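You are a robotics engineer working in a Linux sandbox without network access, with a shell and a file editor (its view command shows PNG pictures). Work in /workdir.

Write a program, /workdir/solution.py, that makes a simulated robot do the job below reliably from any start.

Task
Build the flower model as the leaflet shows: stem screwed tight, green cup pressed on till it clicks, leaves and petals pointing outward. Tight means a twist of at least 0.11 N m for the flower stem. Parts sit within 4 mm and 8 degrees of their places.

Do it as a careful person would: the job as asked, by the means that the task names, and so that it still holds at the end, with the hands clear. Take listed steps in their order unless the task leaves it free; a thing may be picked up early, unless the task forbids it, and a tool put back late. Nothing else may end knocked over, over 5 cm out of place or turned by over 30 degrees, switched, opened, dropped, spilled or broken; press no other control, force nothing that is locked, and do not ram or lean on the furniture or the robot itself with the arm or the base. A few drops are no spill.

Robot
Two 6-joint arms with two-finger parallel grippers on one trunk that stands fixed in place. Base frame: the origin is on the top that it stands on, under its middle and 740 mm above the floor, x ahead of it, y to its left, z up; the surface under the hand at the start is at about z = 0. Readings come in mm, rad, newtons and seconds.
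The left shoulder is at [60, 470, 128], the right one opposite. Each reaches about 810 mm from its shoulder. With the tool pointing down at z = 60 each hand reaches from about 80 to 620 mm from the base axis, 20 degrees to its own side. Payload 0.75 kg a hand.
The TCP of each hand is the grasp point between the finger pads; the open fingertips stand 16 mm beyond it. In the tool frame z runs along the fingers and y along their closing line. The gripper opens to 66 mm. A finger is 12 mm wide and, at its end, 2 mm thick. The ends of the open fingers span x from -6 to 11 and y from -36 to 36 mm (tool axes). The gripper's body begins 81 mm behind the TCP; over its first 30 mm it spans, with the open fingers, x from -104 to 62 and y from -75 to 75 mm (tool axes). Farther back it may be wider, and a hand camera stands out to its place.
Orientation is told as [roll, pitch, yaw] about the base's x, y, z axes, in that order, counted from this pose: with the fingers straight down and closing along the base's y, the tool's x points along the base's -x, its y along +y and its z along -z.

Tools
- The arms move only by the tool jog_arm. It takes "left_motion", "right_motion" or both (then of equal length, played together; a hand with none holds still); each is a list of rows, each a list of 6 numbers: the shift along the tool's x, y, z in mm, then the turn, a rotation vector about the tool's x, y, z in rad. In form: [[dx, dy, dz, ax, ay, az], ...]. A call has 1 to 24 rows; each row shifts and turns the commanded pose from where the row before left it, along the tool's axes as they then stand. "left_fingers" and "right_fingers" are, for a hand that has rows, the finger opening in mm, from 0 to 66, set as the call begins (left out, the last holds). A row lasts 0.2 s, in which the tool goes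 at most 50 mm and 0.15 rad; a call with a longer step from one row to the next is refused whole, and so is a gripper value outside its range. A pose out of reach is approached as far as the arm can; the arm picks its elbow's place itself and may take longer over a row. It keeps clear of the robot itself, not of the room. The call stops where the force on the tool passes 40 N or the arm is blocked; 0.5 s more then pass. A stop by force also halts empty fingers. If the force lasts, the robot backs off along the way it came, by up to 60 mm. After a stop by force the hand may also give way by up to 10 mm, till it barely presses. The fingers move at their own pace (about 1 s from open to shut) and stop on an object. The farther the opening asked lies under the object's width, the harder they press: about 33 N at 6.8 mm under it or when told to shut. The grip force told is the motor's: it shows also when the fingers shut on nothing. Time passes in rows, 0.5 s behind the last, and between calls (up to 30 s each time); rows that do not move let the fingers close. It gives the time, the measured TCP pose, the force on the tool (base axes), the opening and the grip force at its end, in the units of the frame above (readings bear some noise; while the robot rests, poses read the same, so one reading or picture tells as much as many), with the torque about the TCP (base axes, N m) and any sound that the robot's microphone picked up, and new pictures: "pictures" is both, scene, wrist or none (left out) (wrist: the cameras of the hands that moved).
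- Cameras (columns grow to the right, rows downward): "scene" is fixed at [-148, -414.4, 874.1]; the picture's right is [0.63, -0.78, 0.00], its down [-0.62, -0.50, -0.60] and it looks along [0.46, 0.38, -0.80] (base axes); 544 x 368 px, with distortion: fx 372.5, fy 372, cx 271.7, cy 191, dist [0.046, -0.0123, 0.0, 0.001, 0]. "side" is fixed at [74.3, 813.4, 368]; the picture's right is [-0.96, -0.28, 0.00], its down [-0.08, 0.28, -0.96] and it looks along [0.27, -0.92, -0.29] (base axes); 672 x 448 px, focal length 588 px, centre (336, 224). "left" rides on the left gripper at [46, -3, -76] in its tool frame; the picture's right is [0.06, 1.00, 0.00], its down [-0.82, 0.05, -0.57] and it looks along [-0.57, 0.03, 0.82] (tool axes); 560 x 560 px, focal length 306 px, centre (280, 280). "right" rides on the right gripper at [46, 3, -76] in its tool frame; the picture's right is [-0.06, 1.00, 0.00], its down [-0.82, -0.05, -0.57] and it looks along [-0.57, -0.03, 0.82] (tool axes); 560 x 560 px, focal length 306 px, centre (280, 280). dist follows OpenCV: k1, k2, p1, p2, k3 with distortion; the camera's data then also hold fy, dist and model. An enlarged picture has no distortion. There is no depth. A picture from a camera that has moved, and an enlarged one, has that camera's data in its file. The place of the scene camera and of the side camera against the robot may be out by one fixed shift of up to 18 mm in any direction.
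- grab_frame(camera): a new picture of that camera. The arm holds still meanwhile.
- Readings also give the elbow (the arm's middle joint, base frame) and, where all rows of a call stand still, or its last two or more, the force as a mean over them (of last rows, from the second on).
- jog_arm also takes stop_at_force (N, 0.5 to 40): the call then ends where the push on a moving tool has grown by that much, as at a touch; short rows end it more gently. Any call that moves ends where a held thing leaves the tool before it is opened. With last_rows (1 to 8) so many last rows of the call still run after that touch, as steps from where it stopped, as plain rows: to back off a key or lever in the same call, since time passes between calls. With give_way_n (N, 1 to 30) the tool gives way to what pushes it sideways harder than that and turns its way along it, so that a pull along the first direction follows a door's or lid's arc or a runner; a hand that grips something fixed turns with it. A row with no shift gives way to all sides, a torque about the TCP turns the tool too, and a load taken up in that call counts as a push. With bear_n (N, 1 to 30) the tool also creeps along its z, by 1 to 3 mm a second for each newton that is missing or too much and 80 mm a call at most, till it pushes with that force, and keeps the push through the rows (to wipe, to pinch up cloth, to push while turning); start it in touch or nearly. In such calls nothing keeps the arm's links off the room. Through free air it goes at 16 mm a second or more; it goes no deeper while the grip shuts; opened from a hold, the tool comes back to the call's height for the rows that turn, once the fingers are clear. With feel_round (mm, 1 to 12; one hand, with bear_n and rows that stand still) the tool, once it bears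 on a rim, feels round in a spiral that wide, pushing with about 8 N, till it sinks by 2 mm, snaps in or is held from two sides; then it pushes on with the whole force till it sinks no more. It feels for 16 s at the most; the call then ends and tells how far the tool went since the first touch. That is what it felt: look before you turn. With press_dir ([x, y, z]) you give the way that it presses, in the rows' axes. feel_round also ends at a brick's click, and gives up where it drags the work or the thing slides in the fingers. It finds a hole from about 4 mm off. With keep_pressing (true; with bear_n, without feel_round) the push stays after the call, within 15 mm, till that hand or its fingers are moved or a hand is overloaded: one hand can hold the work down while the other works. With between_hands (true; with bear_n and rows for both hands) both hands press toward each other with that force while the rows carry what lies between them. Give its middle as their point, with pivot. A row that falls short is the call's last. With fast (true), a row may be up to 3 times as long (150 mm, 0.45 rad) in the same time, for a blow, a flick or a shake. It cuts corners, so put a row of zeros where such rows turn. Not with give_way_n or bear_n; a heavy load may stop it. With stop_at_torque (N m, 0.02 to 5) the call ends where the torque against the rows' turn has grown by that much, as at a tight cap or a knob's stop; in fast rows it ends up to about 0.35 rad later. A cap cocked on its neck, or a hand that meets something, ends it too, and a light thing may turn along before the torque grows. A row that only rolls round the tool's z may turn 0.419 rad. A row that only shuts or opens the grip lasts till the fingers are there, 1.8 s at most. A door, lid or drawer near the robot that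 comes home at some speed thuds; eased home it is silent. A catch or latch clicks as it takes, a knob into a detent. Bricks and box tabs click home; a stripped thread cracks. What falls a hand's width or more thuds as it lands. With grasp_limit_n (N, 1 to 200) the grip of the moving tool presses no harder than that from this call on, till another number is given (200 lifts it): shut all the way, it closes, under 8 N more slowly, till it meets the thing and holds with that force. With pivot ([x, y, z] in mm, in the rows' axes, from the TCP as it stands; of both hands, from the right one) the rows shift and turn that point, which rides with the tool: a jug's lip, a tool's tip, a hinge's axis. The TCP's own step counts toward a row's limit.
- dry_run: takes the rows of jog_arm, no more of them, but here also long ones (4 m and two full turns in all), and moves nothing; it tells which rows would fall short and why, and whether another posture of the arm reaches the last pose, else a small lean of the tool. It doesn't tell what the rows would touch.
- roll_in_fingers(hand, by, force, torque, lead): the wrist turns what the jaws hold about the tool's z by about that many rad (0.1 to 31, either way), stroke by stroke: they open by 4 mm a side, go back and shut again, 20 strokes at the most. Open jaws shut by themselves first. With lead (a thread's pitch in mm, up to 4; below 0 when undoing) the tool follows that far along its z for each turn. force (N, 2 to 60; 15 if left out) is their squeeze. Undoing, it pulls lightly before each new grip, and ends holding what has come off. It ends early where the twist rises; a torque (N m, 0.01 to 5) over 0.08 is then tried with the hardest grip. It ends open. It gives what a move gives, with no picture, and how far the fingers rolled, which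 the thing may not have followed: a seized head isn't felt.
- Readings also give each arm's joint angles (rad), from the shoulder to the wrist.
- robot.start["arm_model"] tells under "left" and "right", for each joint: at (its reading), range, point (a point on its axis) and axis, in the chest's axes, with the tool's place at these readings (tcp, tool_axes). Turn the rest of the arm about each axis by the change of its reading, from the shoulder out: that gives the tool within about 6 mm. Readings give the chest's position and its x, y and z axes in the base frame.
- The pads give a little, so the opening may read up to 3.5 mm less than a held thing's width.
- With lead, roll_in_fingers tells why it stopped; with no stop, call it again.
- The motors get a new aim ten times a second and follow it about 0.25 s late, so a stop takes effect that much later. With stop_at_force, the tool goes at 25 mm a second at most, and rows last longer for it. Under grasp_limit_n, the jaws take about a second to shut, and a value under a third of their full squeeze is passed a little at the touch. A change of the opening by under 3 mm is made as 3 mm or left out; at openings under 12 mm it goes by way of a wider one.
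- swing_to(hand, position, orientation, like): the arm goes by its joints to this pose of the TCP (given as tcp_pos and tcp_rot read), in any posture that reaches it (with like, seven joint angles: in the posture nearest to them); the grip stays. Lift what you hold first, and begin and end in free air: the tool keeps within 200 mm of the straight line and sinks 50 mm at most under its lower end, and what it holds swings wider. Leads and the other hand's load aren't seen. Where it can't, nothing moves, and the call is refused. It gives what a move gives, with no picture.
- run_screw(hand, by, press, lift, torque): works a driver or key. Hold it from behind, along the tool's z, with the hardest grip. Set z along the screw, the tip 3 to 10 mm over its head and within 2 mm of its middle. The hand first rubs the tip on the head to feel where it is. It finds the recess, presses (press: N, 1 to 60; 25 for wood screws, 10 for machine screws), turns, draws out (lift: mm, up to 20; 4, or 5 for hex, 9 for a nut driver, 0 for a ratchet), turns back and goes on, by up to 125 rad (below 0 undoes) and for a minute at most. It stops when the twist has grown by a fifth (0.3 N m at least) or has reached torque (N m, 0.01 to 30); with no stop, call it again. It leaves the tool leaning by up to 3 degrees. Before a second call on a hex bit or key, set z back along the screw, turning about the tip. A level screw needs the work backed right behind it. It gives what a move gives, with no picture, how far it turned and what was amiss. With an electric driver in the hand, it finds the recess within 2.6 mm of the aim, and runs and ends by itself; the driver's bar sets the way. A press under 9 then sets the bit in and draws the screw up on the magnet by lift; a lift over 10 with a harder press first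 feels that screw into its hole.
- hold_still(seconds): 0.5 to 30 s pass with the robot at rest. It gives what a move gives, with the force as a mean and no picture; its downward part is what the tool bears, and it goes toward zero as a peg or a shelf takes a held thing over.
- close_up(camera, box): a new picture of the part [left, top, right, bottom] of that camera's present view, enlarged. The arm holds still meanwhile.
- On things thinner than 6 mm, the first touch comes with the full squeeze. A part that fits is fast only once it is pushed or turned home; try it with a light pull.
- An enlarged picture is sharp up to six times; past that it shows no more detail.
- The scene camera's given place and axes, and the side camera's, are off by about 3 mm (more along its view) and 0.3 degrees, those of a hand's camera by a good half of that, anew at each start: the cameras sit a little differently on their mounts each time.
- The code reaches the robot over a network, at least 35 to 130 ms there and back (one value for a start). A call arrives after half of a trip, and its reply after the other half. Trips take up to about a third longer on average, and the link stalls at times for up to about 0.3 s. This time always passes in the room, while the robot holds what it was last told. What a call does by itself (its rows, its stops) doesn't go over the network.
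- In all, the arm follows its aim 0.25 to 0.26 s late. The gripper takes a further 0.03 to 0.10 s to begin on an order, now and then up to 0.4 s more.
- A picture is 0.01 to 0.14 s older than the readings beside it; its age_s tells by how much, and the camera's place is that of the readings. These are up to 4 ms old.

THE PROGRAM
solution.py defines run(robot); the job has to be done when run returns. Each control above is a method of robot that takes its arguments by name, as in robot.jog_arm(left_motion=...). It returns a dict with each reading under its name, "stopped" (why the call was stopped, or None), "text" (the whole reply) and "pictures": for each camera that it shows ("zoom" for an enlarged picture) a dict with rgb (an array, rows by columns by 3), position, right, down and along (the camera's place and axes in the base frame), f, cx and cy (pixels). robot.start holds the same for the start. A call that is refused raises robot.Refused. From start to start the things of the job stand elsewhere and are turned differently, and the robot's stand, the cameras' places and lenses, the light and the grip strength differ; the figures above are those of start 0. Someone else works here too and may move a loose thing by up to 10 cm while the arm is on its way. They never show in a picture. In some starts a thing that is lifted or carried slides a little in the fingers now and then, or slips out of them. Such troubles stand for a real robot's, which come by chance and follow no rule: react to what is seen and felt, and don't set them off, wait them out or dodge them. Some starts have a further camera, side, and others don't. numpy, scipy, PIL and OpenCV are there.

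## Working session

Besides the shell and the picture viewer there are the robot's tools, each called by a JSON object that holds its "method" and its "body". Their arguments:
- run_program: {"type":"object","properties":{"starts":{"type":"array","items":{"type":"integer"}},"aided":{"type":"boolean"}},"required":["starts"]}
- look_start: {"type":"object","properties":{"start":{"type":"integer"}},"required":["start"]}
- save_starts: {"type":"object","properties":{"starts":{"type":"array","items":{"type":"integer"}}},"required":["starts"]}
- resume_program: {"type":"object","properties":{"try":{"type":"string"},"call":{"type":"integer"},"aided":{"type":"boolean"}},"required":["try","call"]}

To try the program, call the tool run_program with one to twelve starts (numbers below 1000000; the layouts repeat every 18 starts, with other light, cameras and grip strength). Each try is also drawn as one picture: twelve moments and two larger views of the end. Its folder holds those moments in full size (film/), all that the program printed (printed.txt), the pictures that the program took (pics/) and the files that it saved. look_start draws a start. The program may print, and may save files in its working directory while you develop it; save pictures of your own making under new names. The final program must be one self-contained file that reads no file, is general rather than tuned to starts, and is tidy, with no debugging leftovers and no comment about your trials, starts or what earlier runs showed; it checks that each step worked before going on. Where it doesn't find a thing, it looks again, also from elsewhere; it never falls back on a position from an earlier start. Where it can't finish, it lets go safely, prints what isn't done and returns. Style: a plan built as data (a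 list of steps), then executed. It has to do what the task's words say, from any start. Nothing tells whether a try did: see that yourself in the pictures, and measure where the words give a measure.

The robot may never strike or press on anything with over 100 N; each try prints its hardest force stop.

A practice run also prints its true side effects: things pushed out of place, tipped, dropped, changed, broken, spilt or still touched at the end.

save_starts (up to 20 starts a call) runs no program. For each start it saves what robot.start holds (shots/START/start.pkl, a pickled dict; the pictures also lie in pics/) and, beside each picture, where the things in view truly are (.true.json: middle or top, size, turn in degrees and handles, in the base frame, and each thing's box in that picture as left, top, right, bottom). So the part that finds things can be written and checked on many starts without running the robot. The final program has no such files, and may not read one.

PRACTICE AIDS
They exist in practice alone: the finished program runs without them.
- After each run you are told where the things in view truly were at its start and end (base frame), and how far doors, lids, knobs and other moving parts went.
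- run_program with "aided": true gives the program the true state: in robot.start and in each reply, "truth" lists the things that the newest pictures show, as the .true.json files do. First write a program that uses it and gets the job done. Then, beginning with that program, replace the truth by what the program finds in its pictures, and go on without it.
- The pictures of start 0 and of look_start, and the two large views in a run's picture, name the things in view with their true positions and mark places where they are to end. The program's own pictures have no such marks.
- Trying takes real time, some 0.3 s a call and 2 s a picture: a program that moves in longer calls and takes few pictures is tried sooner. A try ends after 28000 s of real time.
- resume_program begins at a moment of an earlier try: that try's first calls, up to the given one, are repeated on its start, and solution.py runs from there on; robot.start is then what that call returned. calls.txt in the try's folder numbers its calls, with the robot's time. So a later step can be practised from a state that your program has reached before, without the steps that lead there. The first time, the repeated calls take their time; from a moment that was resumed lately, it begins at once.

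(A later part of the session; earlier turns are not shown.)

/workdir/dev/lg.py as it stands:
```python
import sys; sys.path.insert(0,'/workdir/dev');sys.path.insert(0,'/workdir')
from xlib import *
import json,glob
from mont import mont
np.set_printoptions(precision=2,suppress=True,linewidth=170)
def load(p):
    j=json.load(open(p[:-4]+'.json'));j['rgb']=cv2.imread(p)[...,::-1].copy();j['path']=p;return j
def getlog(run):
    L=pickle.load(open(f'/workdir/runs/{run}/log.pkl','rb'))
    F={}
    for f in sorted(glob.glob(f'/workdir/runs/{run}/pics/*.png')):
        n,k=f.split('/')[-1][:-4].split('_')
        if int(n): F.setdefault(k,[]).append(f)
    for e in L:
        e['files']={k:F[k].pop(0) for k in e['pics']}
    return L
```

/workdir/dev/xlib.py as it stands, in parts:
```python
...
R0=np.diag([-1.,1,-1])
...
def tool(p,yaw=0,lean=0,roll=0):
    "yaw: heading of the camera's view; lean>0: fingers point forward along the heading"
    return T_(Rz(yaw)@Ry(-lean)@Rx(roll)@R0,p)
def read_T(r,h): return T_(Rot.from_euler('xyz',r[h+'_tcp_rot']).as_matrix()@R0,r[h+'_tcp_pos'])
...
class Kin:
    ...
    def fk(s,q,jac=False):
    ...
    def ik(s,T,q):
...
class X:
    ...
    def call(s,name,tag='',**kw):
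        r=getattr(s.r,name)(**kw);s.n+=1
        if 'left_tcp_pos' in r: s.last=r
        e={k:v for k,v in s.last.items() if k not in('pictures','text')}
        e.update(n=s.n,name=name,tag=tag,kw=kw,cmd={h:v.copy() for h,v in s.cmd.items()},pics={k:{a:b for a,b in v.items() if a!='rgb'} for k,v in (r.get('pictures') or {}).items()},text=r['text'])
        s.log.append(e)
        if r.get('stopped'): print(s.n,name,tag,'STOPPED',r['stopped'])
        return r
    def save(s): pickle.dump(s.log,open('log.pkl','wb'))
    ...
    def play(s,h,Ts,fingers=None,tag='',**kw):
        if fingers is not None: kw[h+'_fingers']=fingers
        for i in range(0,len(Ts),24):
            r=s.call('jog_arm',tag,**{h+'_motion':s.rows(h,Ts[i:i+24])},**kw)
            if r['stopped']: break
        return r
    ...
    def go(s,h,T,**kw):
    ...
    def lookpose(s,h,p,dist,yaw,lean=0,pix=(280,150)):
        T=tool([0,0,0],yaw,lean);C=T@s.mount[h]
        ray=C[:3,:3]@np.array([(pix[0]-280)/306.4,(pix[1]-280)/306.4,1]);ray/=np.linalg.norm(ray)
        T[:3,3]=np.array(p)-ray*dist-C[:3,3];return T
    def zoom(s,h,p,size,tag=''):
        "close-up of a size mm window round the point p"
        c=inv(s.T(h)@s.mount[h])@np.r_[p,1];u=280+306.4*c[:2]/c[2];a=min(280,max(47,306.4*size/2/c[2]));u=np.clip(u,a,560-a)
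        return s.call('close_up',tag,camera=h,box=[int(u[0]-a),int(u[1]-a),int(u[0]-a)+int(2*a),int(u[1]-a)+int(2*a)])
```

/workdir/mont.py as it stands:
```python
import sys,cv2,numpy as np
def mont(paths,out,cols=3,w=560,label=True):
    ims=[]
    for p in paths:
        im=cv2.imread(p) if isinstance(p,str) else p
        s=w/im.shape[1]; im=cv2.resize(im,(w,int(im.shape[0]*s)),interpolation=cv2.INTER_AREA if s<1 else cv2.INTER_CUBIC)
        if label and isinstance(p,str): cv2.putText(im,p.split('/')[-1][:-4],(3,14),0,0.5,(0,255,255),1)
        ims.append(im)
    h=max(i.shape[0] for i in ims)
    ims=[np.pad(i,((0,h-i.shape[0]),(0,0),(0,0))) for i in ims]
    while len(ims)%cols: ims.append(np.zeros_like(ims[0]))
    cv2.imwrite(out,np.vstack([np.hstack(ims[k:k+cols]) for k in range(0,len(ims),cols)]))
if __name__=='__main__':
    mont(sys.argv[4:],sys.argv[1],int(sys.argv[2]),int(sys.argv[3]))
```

```bash
cd /workdir; cat > solution.py <<'EOF'
import sys,time; sys.path.insert(0,'/workdir/dev')
from xlib import *
D=np.pi/180
def run(robot):
    x=X(robot);h='left';K=x.kin[h]
    t0=time.time()
    for name,T in (('A',tool([290,50,190],-60*D,10*D)),('B',tool([250,300,120],0,0))):
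        x.go(h,T)
        r=x.call('swing_to',hand=h,position=list(T[:3,3]),orientation=list(Rot.from_matrix(T[:3,:3]@R0).as_euler('xyz')));print(r['text'][:200])
        q0,_=K.ik(T,x.q(h));q=q0.copy()
        for s,n in((1,12),(-1,22),(1,22)):
            for k in range(n):
                q=q+s*0.2*D;x.play(h,[K.fk(q)],tag='loop'+name)
        for k in range(3): x.call('hold_still','hold'+name,seconds=2)
        rng=np.random.default_rng(0)
        for k in range(8):
            q=q0+rng.uniform(-1,1,6)*D*0.5
            amp=np.array([0.5,1.6,1.2,0.8,0.8,0.8])*D
            x.play(h,[K.fk(q+amp*(1-(j//2)/10)*(-1)**(j//2)) for j in range(20)]+[K.fk(q)]*2,tag='dither'+name)
        print(time.time()-t0)
    P=[338,-11,32]
    for yaw,lean,d in((-60,0,190),(-60,30,200),(-120,15,190),(0,15,190),(-60,50,220)):
        T=x.lookpose(h,P,d,yaw*D,lean*D,(280,130));T[2,3]=max(T[2,3],110)
        if x.go(h,T,pictures='wrist',tag='basew'): x.zoom(h,P,160,tag='base')
    for h,y in(('left',330),('right',-330)):
        x.go(h,tool([200,y,150],0,-10*D))
        for g in(66,50,34,20,10):
            x.play(h,[x.cmd[h]]*7,fingers=g,pictures='wrist',tag='finger')
            x.call('close_up','finger',camera=h,box=[150,130,410,390])
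    x.save()
EOF
```

```text
(no output)
```

{"method": "run_program", "body": {"starts": [0]}}

```text
start 0: the program ran to its end; ended at 229 s after 168 calls; force stops 0; side effects: none; picture: runs/006_start0/film.png
truly, at the start (base frame, mm): flower model base middle [338.0, -11.0, 26.0], turned 87.0 degrees; model petal middle [213.0, 347.0, 5.0], turned 25.0 degrees; model petal middle [345.0, 284.0, 35.0], turned -90.0 degrees; model petal middle [430.0, 284.0, 35.0], turned -90.0 degrees; model petal middle [300.0, 164.0, 35.0], turned -90.0 degrees; model petal middle [390.0, 164.0, 35.0], turned -90.0 degrees; model leaf middle [460.0, -340.0, 41.0], turned -90.0 degrees; model leaf middle [341.0, -431.0, 3.0], turned -166.0 degrees; model stamen middle [253.0, -195.0, 44.0], turned -90.0 degrees; model stamen middle [253.0, -237.0, 44.0], turned -90.0 degrees; model stamen middle [253.0, -279.0, 44.0], turned -90.0 degrees; model stamen middle [253.0, -321.0, 44.0], turned -90.0 degrees; model stamen middle [253.0, -363.0, 44.0], turned -90.0 degrees; model pistil middle [278.0, -137.0, 47.0], turned 37.0 degrees; flower stem middle [305.0, -230.0, 67.0], turned -90.0 degrees; sepal cup middle [400.0, -195.0, 34.0], turned -90.0 degrees
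truly, at the end (base frame, mm): flower model base middle [338.0, -11.0, 26.0], turned 87.0 degrees; model petal middle [213.0, 347.0, 5.0], turned 25.0 degrees; model petal middle [345.0, 284.0, 35.0], turned -90.0 degrees; model petal middle [430.0, 284.0, 35.0], turned -90.0 degrees; model petal middle [300.0, 164.0, 35.0], turned -90.0 degrees; model petal middle [390.0, 164.0, 35.0], turned -90.0 degrees; model leaf middle [460.0, -340.0, 41.0], turned -90.0 degrees; model leaf middle [341.0, -431.0, 3.0], turned -166.0 degrees; model stamen middle [253.0, -195.0, 44.0], turned -90.0 degrees; model stamen middle [253.0, -237.0, 44.0], turned -90.0 degrees; model stamen middle [253.0, -279.0, 44.0], turned -90.0 degrees; model stamen middle [253.0, -321.0, 44.0], turned -90.0 degrees; model stamen middle [253.0, -363.0, 44.0], turned -90.0 degrees; model pistil middle [278.0, -137.0, 47.0], turned 37.0 degrees; flower stem middle [305.0, -230.0, 67.0], turned -90.0 degrees; sepal cup middle [400.0, -195.0, 34.0], turned -90.0 degrees
time: 3.0
left_tcp_pos: [288.5, 48.9, 181.8]
left_tcp_rot: [-0.002, -0.157, -1.047]
left_ft_force: [2.8, -5.6, 2.8]
left_moment: [0.0, 0.13, 0.01]
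left_finger_gap: 65.9
left_grasp_force: 0.2
left_join
63.71384119987488
time: 98.6
left_tcp_pos: [247.9, 300.1, 114.4]
left_tcp_rot: [0.014, 0.016, -0.002]
left_ft_force: [3.2, -2.1, -3.3]
left_moment: [-0.14, -0.13, 0.02]
left_finger_gap: 65.9
left_grasp_force: 0.0
left_
119.88918042182922
unreachable left [348. -25. 144.] [ 1.04  0.95  0.33 -0.    1.86 -0.  ] 6.576185491716551
```

```bash
cd /workdir; cat > dev/m_fr.py <<'EOF'
exec(open('/workdir/dev/vis.py').read())
L=getlog('006_start0');s0=pickle.load(open(f'/workdir/shots/0/start.pkl','rb'));K=Kin(s0['arm_model']['left'],np.array([0,0,128.]))
for nm in 'AB':
  k=0
  for e in L:
    if e['tag'][-1:]==nm:
        q=np.array(e['left_joint angles'])[[0,1,3,4,5,6]];q,_=K.ik(read_T(e,'left'),q);qc,_=K.ik(e['cmd']['left'],q);k+=1
        if k%3==0 or e['tag'][0]!='l': print(e['tag'],((qc-q)/DEG),(e['cmd']['left'][:3,3]-e['left_tcp_pos']).round(1),e['left_ft_force'])
EOF
python3 dev/m_fr.py
```

```text
loopA [ 0.18 -0.32 -0.39  0.05  0.21  0.05] [-1.2 -1.2  4.8] [1.4, -1.9, 2.2]
loopA [ 0.28 -0.11 -0.39 -0.    0.22  0.33] [-1.8 -1.6  3. ] [0.5, -0.9, 3.0]
loopA [ 0.08 -0.17 -0.25  0.3   0.08 -0.13] [-1.2 -1.3  2.7] [-0.6, 0.4, 2.4]
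loopA [ 0.31 -0.15 -0.27  0.11  0.06  0.22] [-2.2 -2.   2.7] [0.0, -2.5, 3.5]
loopA [-0.09 -0.77 -0.8  -0.19 -0.22 -0.23] [ 2.9 -2.6 10.6] [-2.6, 4.0, -1.6]
loopA [-0.2  -1.37 -0.84 -0.16 -0.11 -0.37] [ 3.2 -1.5 15.9] [-1.4, 1.5, -4.1]
loopA [-0.15 -1.86 -0.76 -0.26 -0.33 -0.06] [ 3.2 -1.4 19.8] [1.0, -2.1, -4.7]
loopA [ 0.01 -1.78 -0.8  -0.3  -0.14  0.06] [ 1.7 -1.2 19.5] [-0.4, -1.1, -4.3]
loopA [-0.12 -1.86 -0.79 -0.19 -0.22 -0.12] [ 2.3 -0.6 20.4] [1.2, -1.7, -3.7]
loopA [-0.26 -1.66 -1.07  0.01 -0.15 -0.06] [ 3.  -0.9 20.6] [0.4, -1.4, -3.7]
loopA [-0.18 -1.9  -0.63 -0.17 -0.36  0.01] [ 2.1  0.5 20.3] [0.6, -1.2, -4.2]
loopA [ 0.18 -1.01 -0.75  0.1   0.39  0.33] [-1.7 -0.8 12.8] [3.4, -6.3, 3.5]
loopA [ 0.28 -0.4  -0.7   0.11  0.48  0.38] [-2.2 -1.6  7.2] [1.6, -3.4, 2.0]
loopA [ 0.23  0.02 -0.89 -0.    0.56  0.29] [-1.  -2.1  4.8] [-0.6, 2.8, 0.0]
loopA [ 0.24  0.09 -0.88  0.1   0.62  0.02] [-1.4 -2.2  4. ] [0.4, -1.2, 3.5]
loopA [ 0.21 -0.2  -0.74  0.01  0.3   0.07] [-0.8 -2.3  5.7] [-0.7, 4.1, -0.4]
loopA [ 0.27  0.1  -1.04 -0.02  0.7   0.13] [-1.1 -2.5  4.7] [0.0, 0.6, 1.8]
loopA [ 0.01 -0.04 -0.77  0.19  0.42 -0.2 ] [ 0.1 -1.8  4.5] [-0.3, 2.2, 1.2]
holdA [-0.06  0.04 -1.02 -0.    0.52 -0.17] [ 1.5 -2.   5. ] [-1.3, 1.6, 0.3]
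holdA [-0.06  0.02 -1.06 -0.01  0.52 -0.23] [ 1.6 -2.1  5.4] [-1.0, 1.7, 0.9]
holdA [-0.03 -0.   -1.12 -0.02  0.49 -0.21] [ 1.6 -2.5  5.9] [-0.7, 2.0, 0.5]
ditherA [ 0.07 -0.84 -1.1  -0.07  0.43  0.13] [ 0.5 -1.6 13.1] [2.4, -4.2, -0.2]
ditherA [-0.08 -0.8  -0.81  0.04  0.   -0.05] [ 1.5 -1.8 11.3] [1.4, -2.0, -0.1]
ditherA [-0.13 -0.61 -1.29  0.16  0.32 -0.05] [ 1.9 -2.4 12.3] [-1.4, 2.8, -2.7]
ditherA [ 0.   -1.03 -0.91  0.12  0.14 -0.  ] [ 0.5 -1.8 13.8] [0.1, 1.3, -3.1]
ditherA [ 0.04 -0.61 -1.37  0.04  0.35  0.03] [ 1.2 -3.2 12.8] [-1.1, 2.1, -1.9]
ditherA [-0.09 -0.6  -1.13  0.    0.28 -0.04] [ 1.9 -1.9 11.4] [0.9, -1.5, -0.7]
ditherA [-0.13 -0.64 -1.27  0.1   0.25 -0.36] [ 2.2 -2.7 12.5] [1.6, -2.7, 0.8]
ditherA [-0.09 -0.64 -1.32  0.    0.31 -0.11] [ 2.2 -2.4 12.9] [-1.7, 2.9, -3.8]
loopB [ 0.08 -0.37  0.02  0.2   0.15 -0.21] [-1.1 -0.4  1.5] [1.5, -1.4, 0.5]
loopB [ 0.21 -0.04 -0.14  0.1   0.1   0.12] [-0.5 -1.2  0.8] [-0.2, 0.8, 1.7]
loopB [ 0.23  0.04 -0.05  0.1   0.16  0.09] [-1.1 -0.7  0.1] [1.0, -0.2, 2.6]
loopB [0.14 0.14 0.03 0.11 0.09 0.15] [-1.1 -0.3 -0.6] [0.3, -0.1, 2.8]
loopB [-0.45 -0.49 -0.63 -0.07 -0.23 -0.32] [ 4.8 -1.7  4.6] [-0.6, -0.2, -1.9]
loopB [ 0.03 -0.7  -0.81 -0.28 -0.23 -0.07] [ 4.7 -3.3  6.5] [1.0, -0.9, -3.2]
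loopB [-0.06 -0.74 -0.78  0.02 -0.23  0.05] [ 4.1 -3.5  6.7] [0.3, -0.9, -2.5]
loopB [ 0.15 -0.93 -0.61 -0.37 -0.3   0.2 ] [ 3.8 -2.7  7. ] [1.3, -1.7, -4.1]
loopB [ 0.09 -1.01 -0.51 -0.27 -0.54 -0.03] [ 3.9 -2.8  7.1] [0.5, -0.8, -4.0]
loopB [-0.19 -0.75 -0.64 -0.04 -0.35 -0.1 ] [ 4.1 -2.2  6.7] [0.7, -1.6, -2.4]
loopB [-0.16 -0.91 -0.62 -0.19 -0.56 -0.1 ] [ 4.7 -2.2  7.7] [0.7, -1.3, -3.2]
loopB [ 0.2  -0.32 -0.32  0.08 -0.02  0.32] [ 0.6 -2.1  3.2] [-1.4, 1.8, -1.9]
loopB [0.18 0.04 0.12 0.12 0.02 0.32] [-1.3 -0.5 -0.8] [1.5, 0.7, 2.3]
loopB [ 0.23  0.08 -0.02 -0.05  0.07 -0.01] [-0.7 -0.6 -0.2] [0.6, -0.5, 1.7]
loopB [ 0.01  0.09 -0.01  0.22  0.12 -0.28] [-0.8 -0.3 -0.3] [1.3, -0.5, 1.6]
loopB [ 0.05  0.04  0.07  0.06  0.03 -0.04] [-0.7  0.  -0.5] [0.5, -0.7, 2.7]
loopB [ 0.28 -0.1   0.15  0.07 -0.06  0.06] [-1.4 -0.6 -0.3] [0.1, -0.6, 2.2]
loopB [ 0.02  0.09  0.04  0.22  0.03 -0.11] [-0.8 -0.4 -0.5] [1.8, 0.2, 2.6]
holdB [ 0.03  0.04 -0.05  0.08  0.04 -0.05] [-0.2 -0.4  0.1] [-0.3, 0.7, 0.5]
holdB [-0.    0.04 -0.1   0.12  0.04 -0.09] [ 0.  -0.6  0.3] [-0.2, 0.5, 0.3]
holdB [-0.02  0.07 -0.15  0.12  0.06 -0.1 ] [ 0.2 -0.7  0.4] [0.3, 0.9, 1.9]
ditherB [-0.04 -0.53 -0.19  0.07 -0.28 -0.2 ] [ 1.5 -1.4  3.3] [0.8, -0.3, -2.2]
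ditherB [-0.02 -0.18 -0.33  0.01 -0.38  0.  ] [ 2.4 -2.1  2.4] [1.3, -0.3, 0.1]
ditherB [ 0.09 -0.4  -0.17 -0.04 -0.38  0.02] [ 1.5 -1.8  2.6] [0.1, 0.1, -0.5]
ditherB [ 0.12 -0.57 -0.25 -0.12 -0.16  0.09] [ 1.4 -1.4  3.7] [2.7, -2.5, -0.5]
ditherB [ 0.18 -0.56 -0.16 -0.1  -0.16  0.05] [ 0.8 -1.4  3.2] [2.1, -2.0, 0.3]
ditherB [ 0.3  -0.4  -0.2  -0.09 -0.43  0.26] [ 1.3 -2.5  2.8] [0.4, -0.7, 0.2]
ditherB [ 0.09 -0.41 -0.16  0.02 -0.44 -0.12] [ 1.5 -2.   2.5] [0.2, -0.4, 0.8]
ditherB [ 0.22 -0.53 -0.1   0.07 -0.41  0.09] [ 0.7 -2.3  2.9] [1.1, -0.9, 0.1]
```

```bash
cd /workdir && ls -la . src dev runs && cat src/a_geom.py src/b_shape.py
```

```text
.:
total 44
drwxr-xr-x  9 agent agent 4096 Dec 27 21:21 .
drwxr-xr-x 22 root  root  4096 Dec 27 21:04 ..
drwxr-xr-x  3 agent agent 4096 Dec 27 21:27 dev
-rw-r--r--  1 agent agent  750 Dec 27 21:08 mont.py
drwxr-xr-x  2 agent agent 4096 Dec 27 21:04 pics
drwxr-xr-x  8 agent agent 4096 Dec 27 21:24 runs
drwxr-xr-x 20 agent agent 4096 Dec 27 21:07 shots
-rw-r--r--  1 agent agent 1491 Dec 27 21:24 solution.py
drwxr-xr-x  2 agent agent 4096 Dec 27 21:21 src
drwxr-xr-x  3 agent agent 4096 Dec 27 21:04 start0
drwxr-xr-x  2 agent agent 4096 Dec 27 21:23 v

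dev:
total 104
drwxr-xr-x 3 agent agent  4096 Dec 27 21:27 .
drwxr-xr-x 9 agent agent  4096 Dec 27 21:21 ..
drwxr-xr-x 2 agent agent  4096 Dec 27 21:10 __pycache__
-rw-r--r-- 1 agent agent  1562 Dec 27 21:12 cupm.py
-rw-r--r-- 1 agent agent 10660 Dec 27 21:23 err13.pkl
-rw-r--r-- 1 agent agent  7307 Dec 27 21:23 err7.pkl
-rw-r--r-- 1 agent agent  2126 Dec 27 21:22 leaf.pkl
-rw-r--r-- 1 agent agent   637 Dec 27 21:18 lg.py
-rw-r--r-- 1 agent agent   867 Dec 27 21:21 m_cup.py
-rw-r--r-- 1 agent agent   974 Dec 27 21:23 m_err.py
-rw-r--r-- 1 agent agent  1580 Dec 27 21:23 m_err2.py
-rw-r--r-- 1 agent agent   496 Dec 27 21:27 m_fr.py
-rw-r--r-- 1 agent agent  1030 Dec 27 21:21 m_petal.py
-rw-r--r-- 1 agent agent  2295 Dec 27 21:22 m_rest.py
-rw-r--r-- 1 agent agent  1991 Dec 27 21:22 m_rest2.py
-rw-r--r-- 1 agent agent  6136 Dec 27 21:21 petal.pkl
-rw-r--r-- 1 agent agent  6180 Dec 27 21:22 petal2.pkl
-rw-r--r-- 1 agent agent  3624 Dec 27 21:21 shapes0.py
-rw-r--r-- 1 agent agent  3629 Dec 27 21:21 vis.py
-rw-r--r-- 1 agent agent  5096 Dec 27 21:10 xlib.py

runs:
total 32
drwxr-xr-x 8 agent agent 4096 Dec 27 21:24 .
drwxr-xr-x 9 agent agent 4096 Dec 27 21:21 ..
drwxr-xr-x 4 agent agent 4096 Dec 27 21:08 002_start0
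drwxr-xr-x 4 agent agent 4096 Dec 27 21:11 003_start0
drwxr-xr-x 4 agent agent 4096 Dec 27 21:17 004_start13
drwxr-xr-x 4 agent agent 4096 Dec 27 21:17 004_start7
drwxr-xr-x 4 agent agent 4096 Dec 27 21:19 005_start0
drwxr-xr-x 4 agent agent 4096 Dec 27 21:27 006_start0

src:
total 32
drwxr-xr-x 2 agent agent  4096 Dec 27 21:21 .
drwxr-xr-x 9 agent agent  4096 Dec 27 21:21 ..
-rw-r--r-- 1 agent agent  2218 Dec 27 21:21 a_geom.py
-rw-r--r-- 1 agent agent  4225 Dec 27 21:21 b_shape.py
-rw-r--r-- 1 agent agent 11679 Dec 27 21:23 d_vision.py
import math
from collections import namedtuple

import cv2
import numpy as np
from scipy.optimize import least_squares
from scipy.spatial import ConvexHull
from scipy.spatial.transform import Rotation

# ----------------------------------------------------------------------------
# Geometry. Poses are 4 x 4 matrices, lengths are mm, angles are rad.
# ----------------------------------------------------------------------------
DEG = math.pi / 180
X, Y, Z = np.eye(3)
DOWN = np.diag([-1.0, 1.0, -1.0])


def rot(vector):
    return cv2.Rodrigues(np.asarray(vector, float))[0]


def rotvec(R):
    return Rotation.from_matrix(R[:3, :3]).as_rotvec()


def pose(R=np.eye(3), p=(0, 0, 0)):
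    T = np.eye(4)
    T[:3, :3], T[:3, 3] = R, p
    return T


def shift(*p):
    return pose(p=np.ravel(p))


def turn(axis, angle):
    return pose(rot(np.asarray(axis) * angle))


def inv(T):
    return pose(T[:3, :3].T, -T[:3, :3].T @ T[:3, 3])


def put(T, points):
    return np.asarray(points, float) @ T[:3, :3].T + T[:3, 3]


def step_of(d):
    """The pose that six numbers (shift, rotation vector) stand for."""
    return pose(rot(d[3:]), d[:3])


def gap_between(A, B):
    """B as seen from A, as six numbers."""
    D = inv(A) @ B
    return np.r_[D[:3, 3], rotvec(D)]


def blend(A, B, share):
    return A @ step_of(gap_between(A, B) * share)


def norm(v):
    return float(np.linalg.norm(v))


def unit(v):
    return np.asarray(v, float) / max(norm(v), 1e-9)


def wrap(angle, period=2 * math.pi):
    return (angle + period / 2) % period - period / 2


def heading(v):
    return math.atan2(v[1], v[0])


def angle_between(a, b):
    return math.atan2(norm(np.cross(a, b)), float(np.dot(a, b)))


def swing(a, b):
    """The smallest rotation that takes direction a to direction b."""
    axis = np.cross(a, b)
    if norm(axis) < 1e-9:
        axis = np.cross(a, X if abs(unit(a)[0]) < 0.9 else Y)
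    return rot(unit(axis) * angle_between(a, b))


def tool_pose(p, yaw=0.0, lean=0.0):
    """Fingers down, the camera looking toward yaw; lean tips the fingers that way."""
    return pose(rot(Z * yaw) @ rot(-Y * lean) @ DOWN, p)


def ramp(x, low, high):
    return np.clip((x - low) / (high - low), 0, 1)


# ----------------------------------------------------------------------------
# Shapes: triangle meshes whose faces carry a paint.
# ----------------------------------------------------------------------------
# hue and its half width (degrees), least and most chroma, shade (0 black .. 9 bright)
Paint = namedtuple("Paint", "hue width least most shade")
PAINTS = {
    "air": None,
    "pink": Paint(-8, 30, 0.16, 9, 7),
    "magenta": Paint(-2, 30, 0.25, 9, 4),
    "green": Paint(150, 27, 0.16, 9, 5),
    "green side": Paint(150, 27, 0.16, 9, 3),
    "lime": Paint(115, 22, 0.2, 9, 7),
    "lime side": Paint(115, 24, 0.2, 9, 4),
    "yellow": Paint(70, 16, 0.72, 9, 7),
    "cream": Paint(85, 45, 0.04, 0.42, 6),
    "label": Paint(82, 25, 0.2, 0.8, 8),
    "steel": Paint(0, 999, -1, 0.3, 8),
    "slate": Paint(0, 999, -1, 0.3, 2),
    "finger": Paint(0, 999, -1, 0.3, 1),
    "hole": Paint(0, 999, -1, 9, 0),
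    "blank": None,
}
PAINT = {name: k for k, name in enumerate(PAINTS)}


def loft(rings, paint, caps=None):
    """Skin over rings that run anticlockwise about the way from the first to the last."""
    rings = np.asarray(rings, float)
    m, n = rings.shape[:2]
    bands = [paint] * (m - 1) if isinstance(paint, str) else list(paint)
    first, last = caps or (bands[0], bands[-1])
    a = np.arange(n)
    b = (a + 1) % n
    faces, paints = [], []
    for k, band in enumerate(bands):
        lo, hi = k * n, (k + 1) * n
        faces += [np.c_[lo + a, lo + b, hi + b], np.c_[lo + a, hi + b, hi + a]]
        paints += [band] * (2 * n)
    top = (m - 1) * n
    faces += [np.c_[b, a, np.full(n, m * n)], np.c_[top + a, top + b, np.full(n, m * n + 1)]]
    paints += [first] * n + [last] * n
    points = np.vstack([rings.reshape(-1, 3), rings[0].mean(0), rings[-1].mean(0)])
    return points, np.vstack(faces), np.array([PAINT[name] for name in paints])


def circle(r, z, n=20, at=(0, 0)):
    a = np.arange(n) * 2 * math.pi / n
    return np.c_[at[0] + r * np.cos(a), at[1] + r * np.sin(a), np.full(n, z)]


def oblong(hx, hy, z, r=0.0):
    """A rectangle of these half sizes, its corners rounded by r."""
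    points = []
    for k, (sx, sy) in enumerate(((1, 1), (-1, 1), (-1, -1), (1, -1))):
        for a in (np.array([0, 30, 60, 90]) + 90 * k) * DEG if r else [0]:
            points.append([sx * (hx - r) + r * math.cos(a), sy * (hy - r) + r * math.sin(a), z])
    return np.array(points)


def lathe(profile, paint, caps=None, n=20):
    return loft([circle(r, z, n) for r, z in profile], paint, caps)


def decal(ring, paint):
    """A flat patch that faces up."""
    k = np.arange(1, len(ring) - 1)
    return np.asarray(ring, float), np.c_[0 * k, k, k + 1], np.full(len(k), PAINT[paint])


def moved(T, piece):
    return put(T, piece[0]), piece[1], piece[2]


class Shape:
    def __init__(self, *pieces):
        starts = np.cumsum([0] + [len(p[0]) for p in pieces])
        self.points = np.vstack([p[0] for p in pieces])
        self.faces = np.vstack([p[1] + s for p, s in zip(pieces, starts)])
        self.paint = np.concatenate([p[2] for p in pieces])
        corner = self.points[self.faces]
        self.normals = np.cross(corner[:, 1] - corner[:, 0], corner[:, 2] - corner[:, 0])
        self.levels = np.einsum("ij,ij->i", self.normals, corner[:, 0])
        self.edges = np.stack([self.faces, np.roll(self.faces, -1, 1)], 2).reshape(-1, 2)
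        self.owner = np.repeat(np.arange(len(self.faces)), 3)
        owners = {tuple(e): f for e, f in zip(self.edges.tolist(), self.owner)}
        self.other = np.array([owners.get((b, a), -1) for a, b in self.edges.tolist()])
        self.middle = (self.points.min(0) + self.points.max(0)) / 2
        self.radius = np.linalg.norm(self.points - self.middle, axis=1).max()

    def facing(self, T):
        """Which faces look toward a camera in whose frame the shape stands at T."""
        return self.normals @ inv(T)[:3, 3] > self.levels

    def outline_edges(self, T):
        front = self.facing(T)
        shown = front[self.owner] & (self.paint[self.owner] != PAINT["blank"])
        rim = (self.other < 0) | ~front[self.other]
        return self.edges[shown & (rim | (self.paint[self.owner] < self.paint[self.other]))]
```

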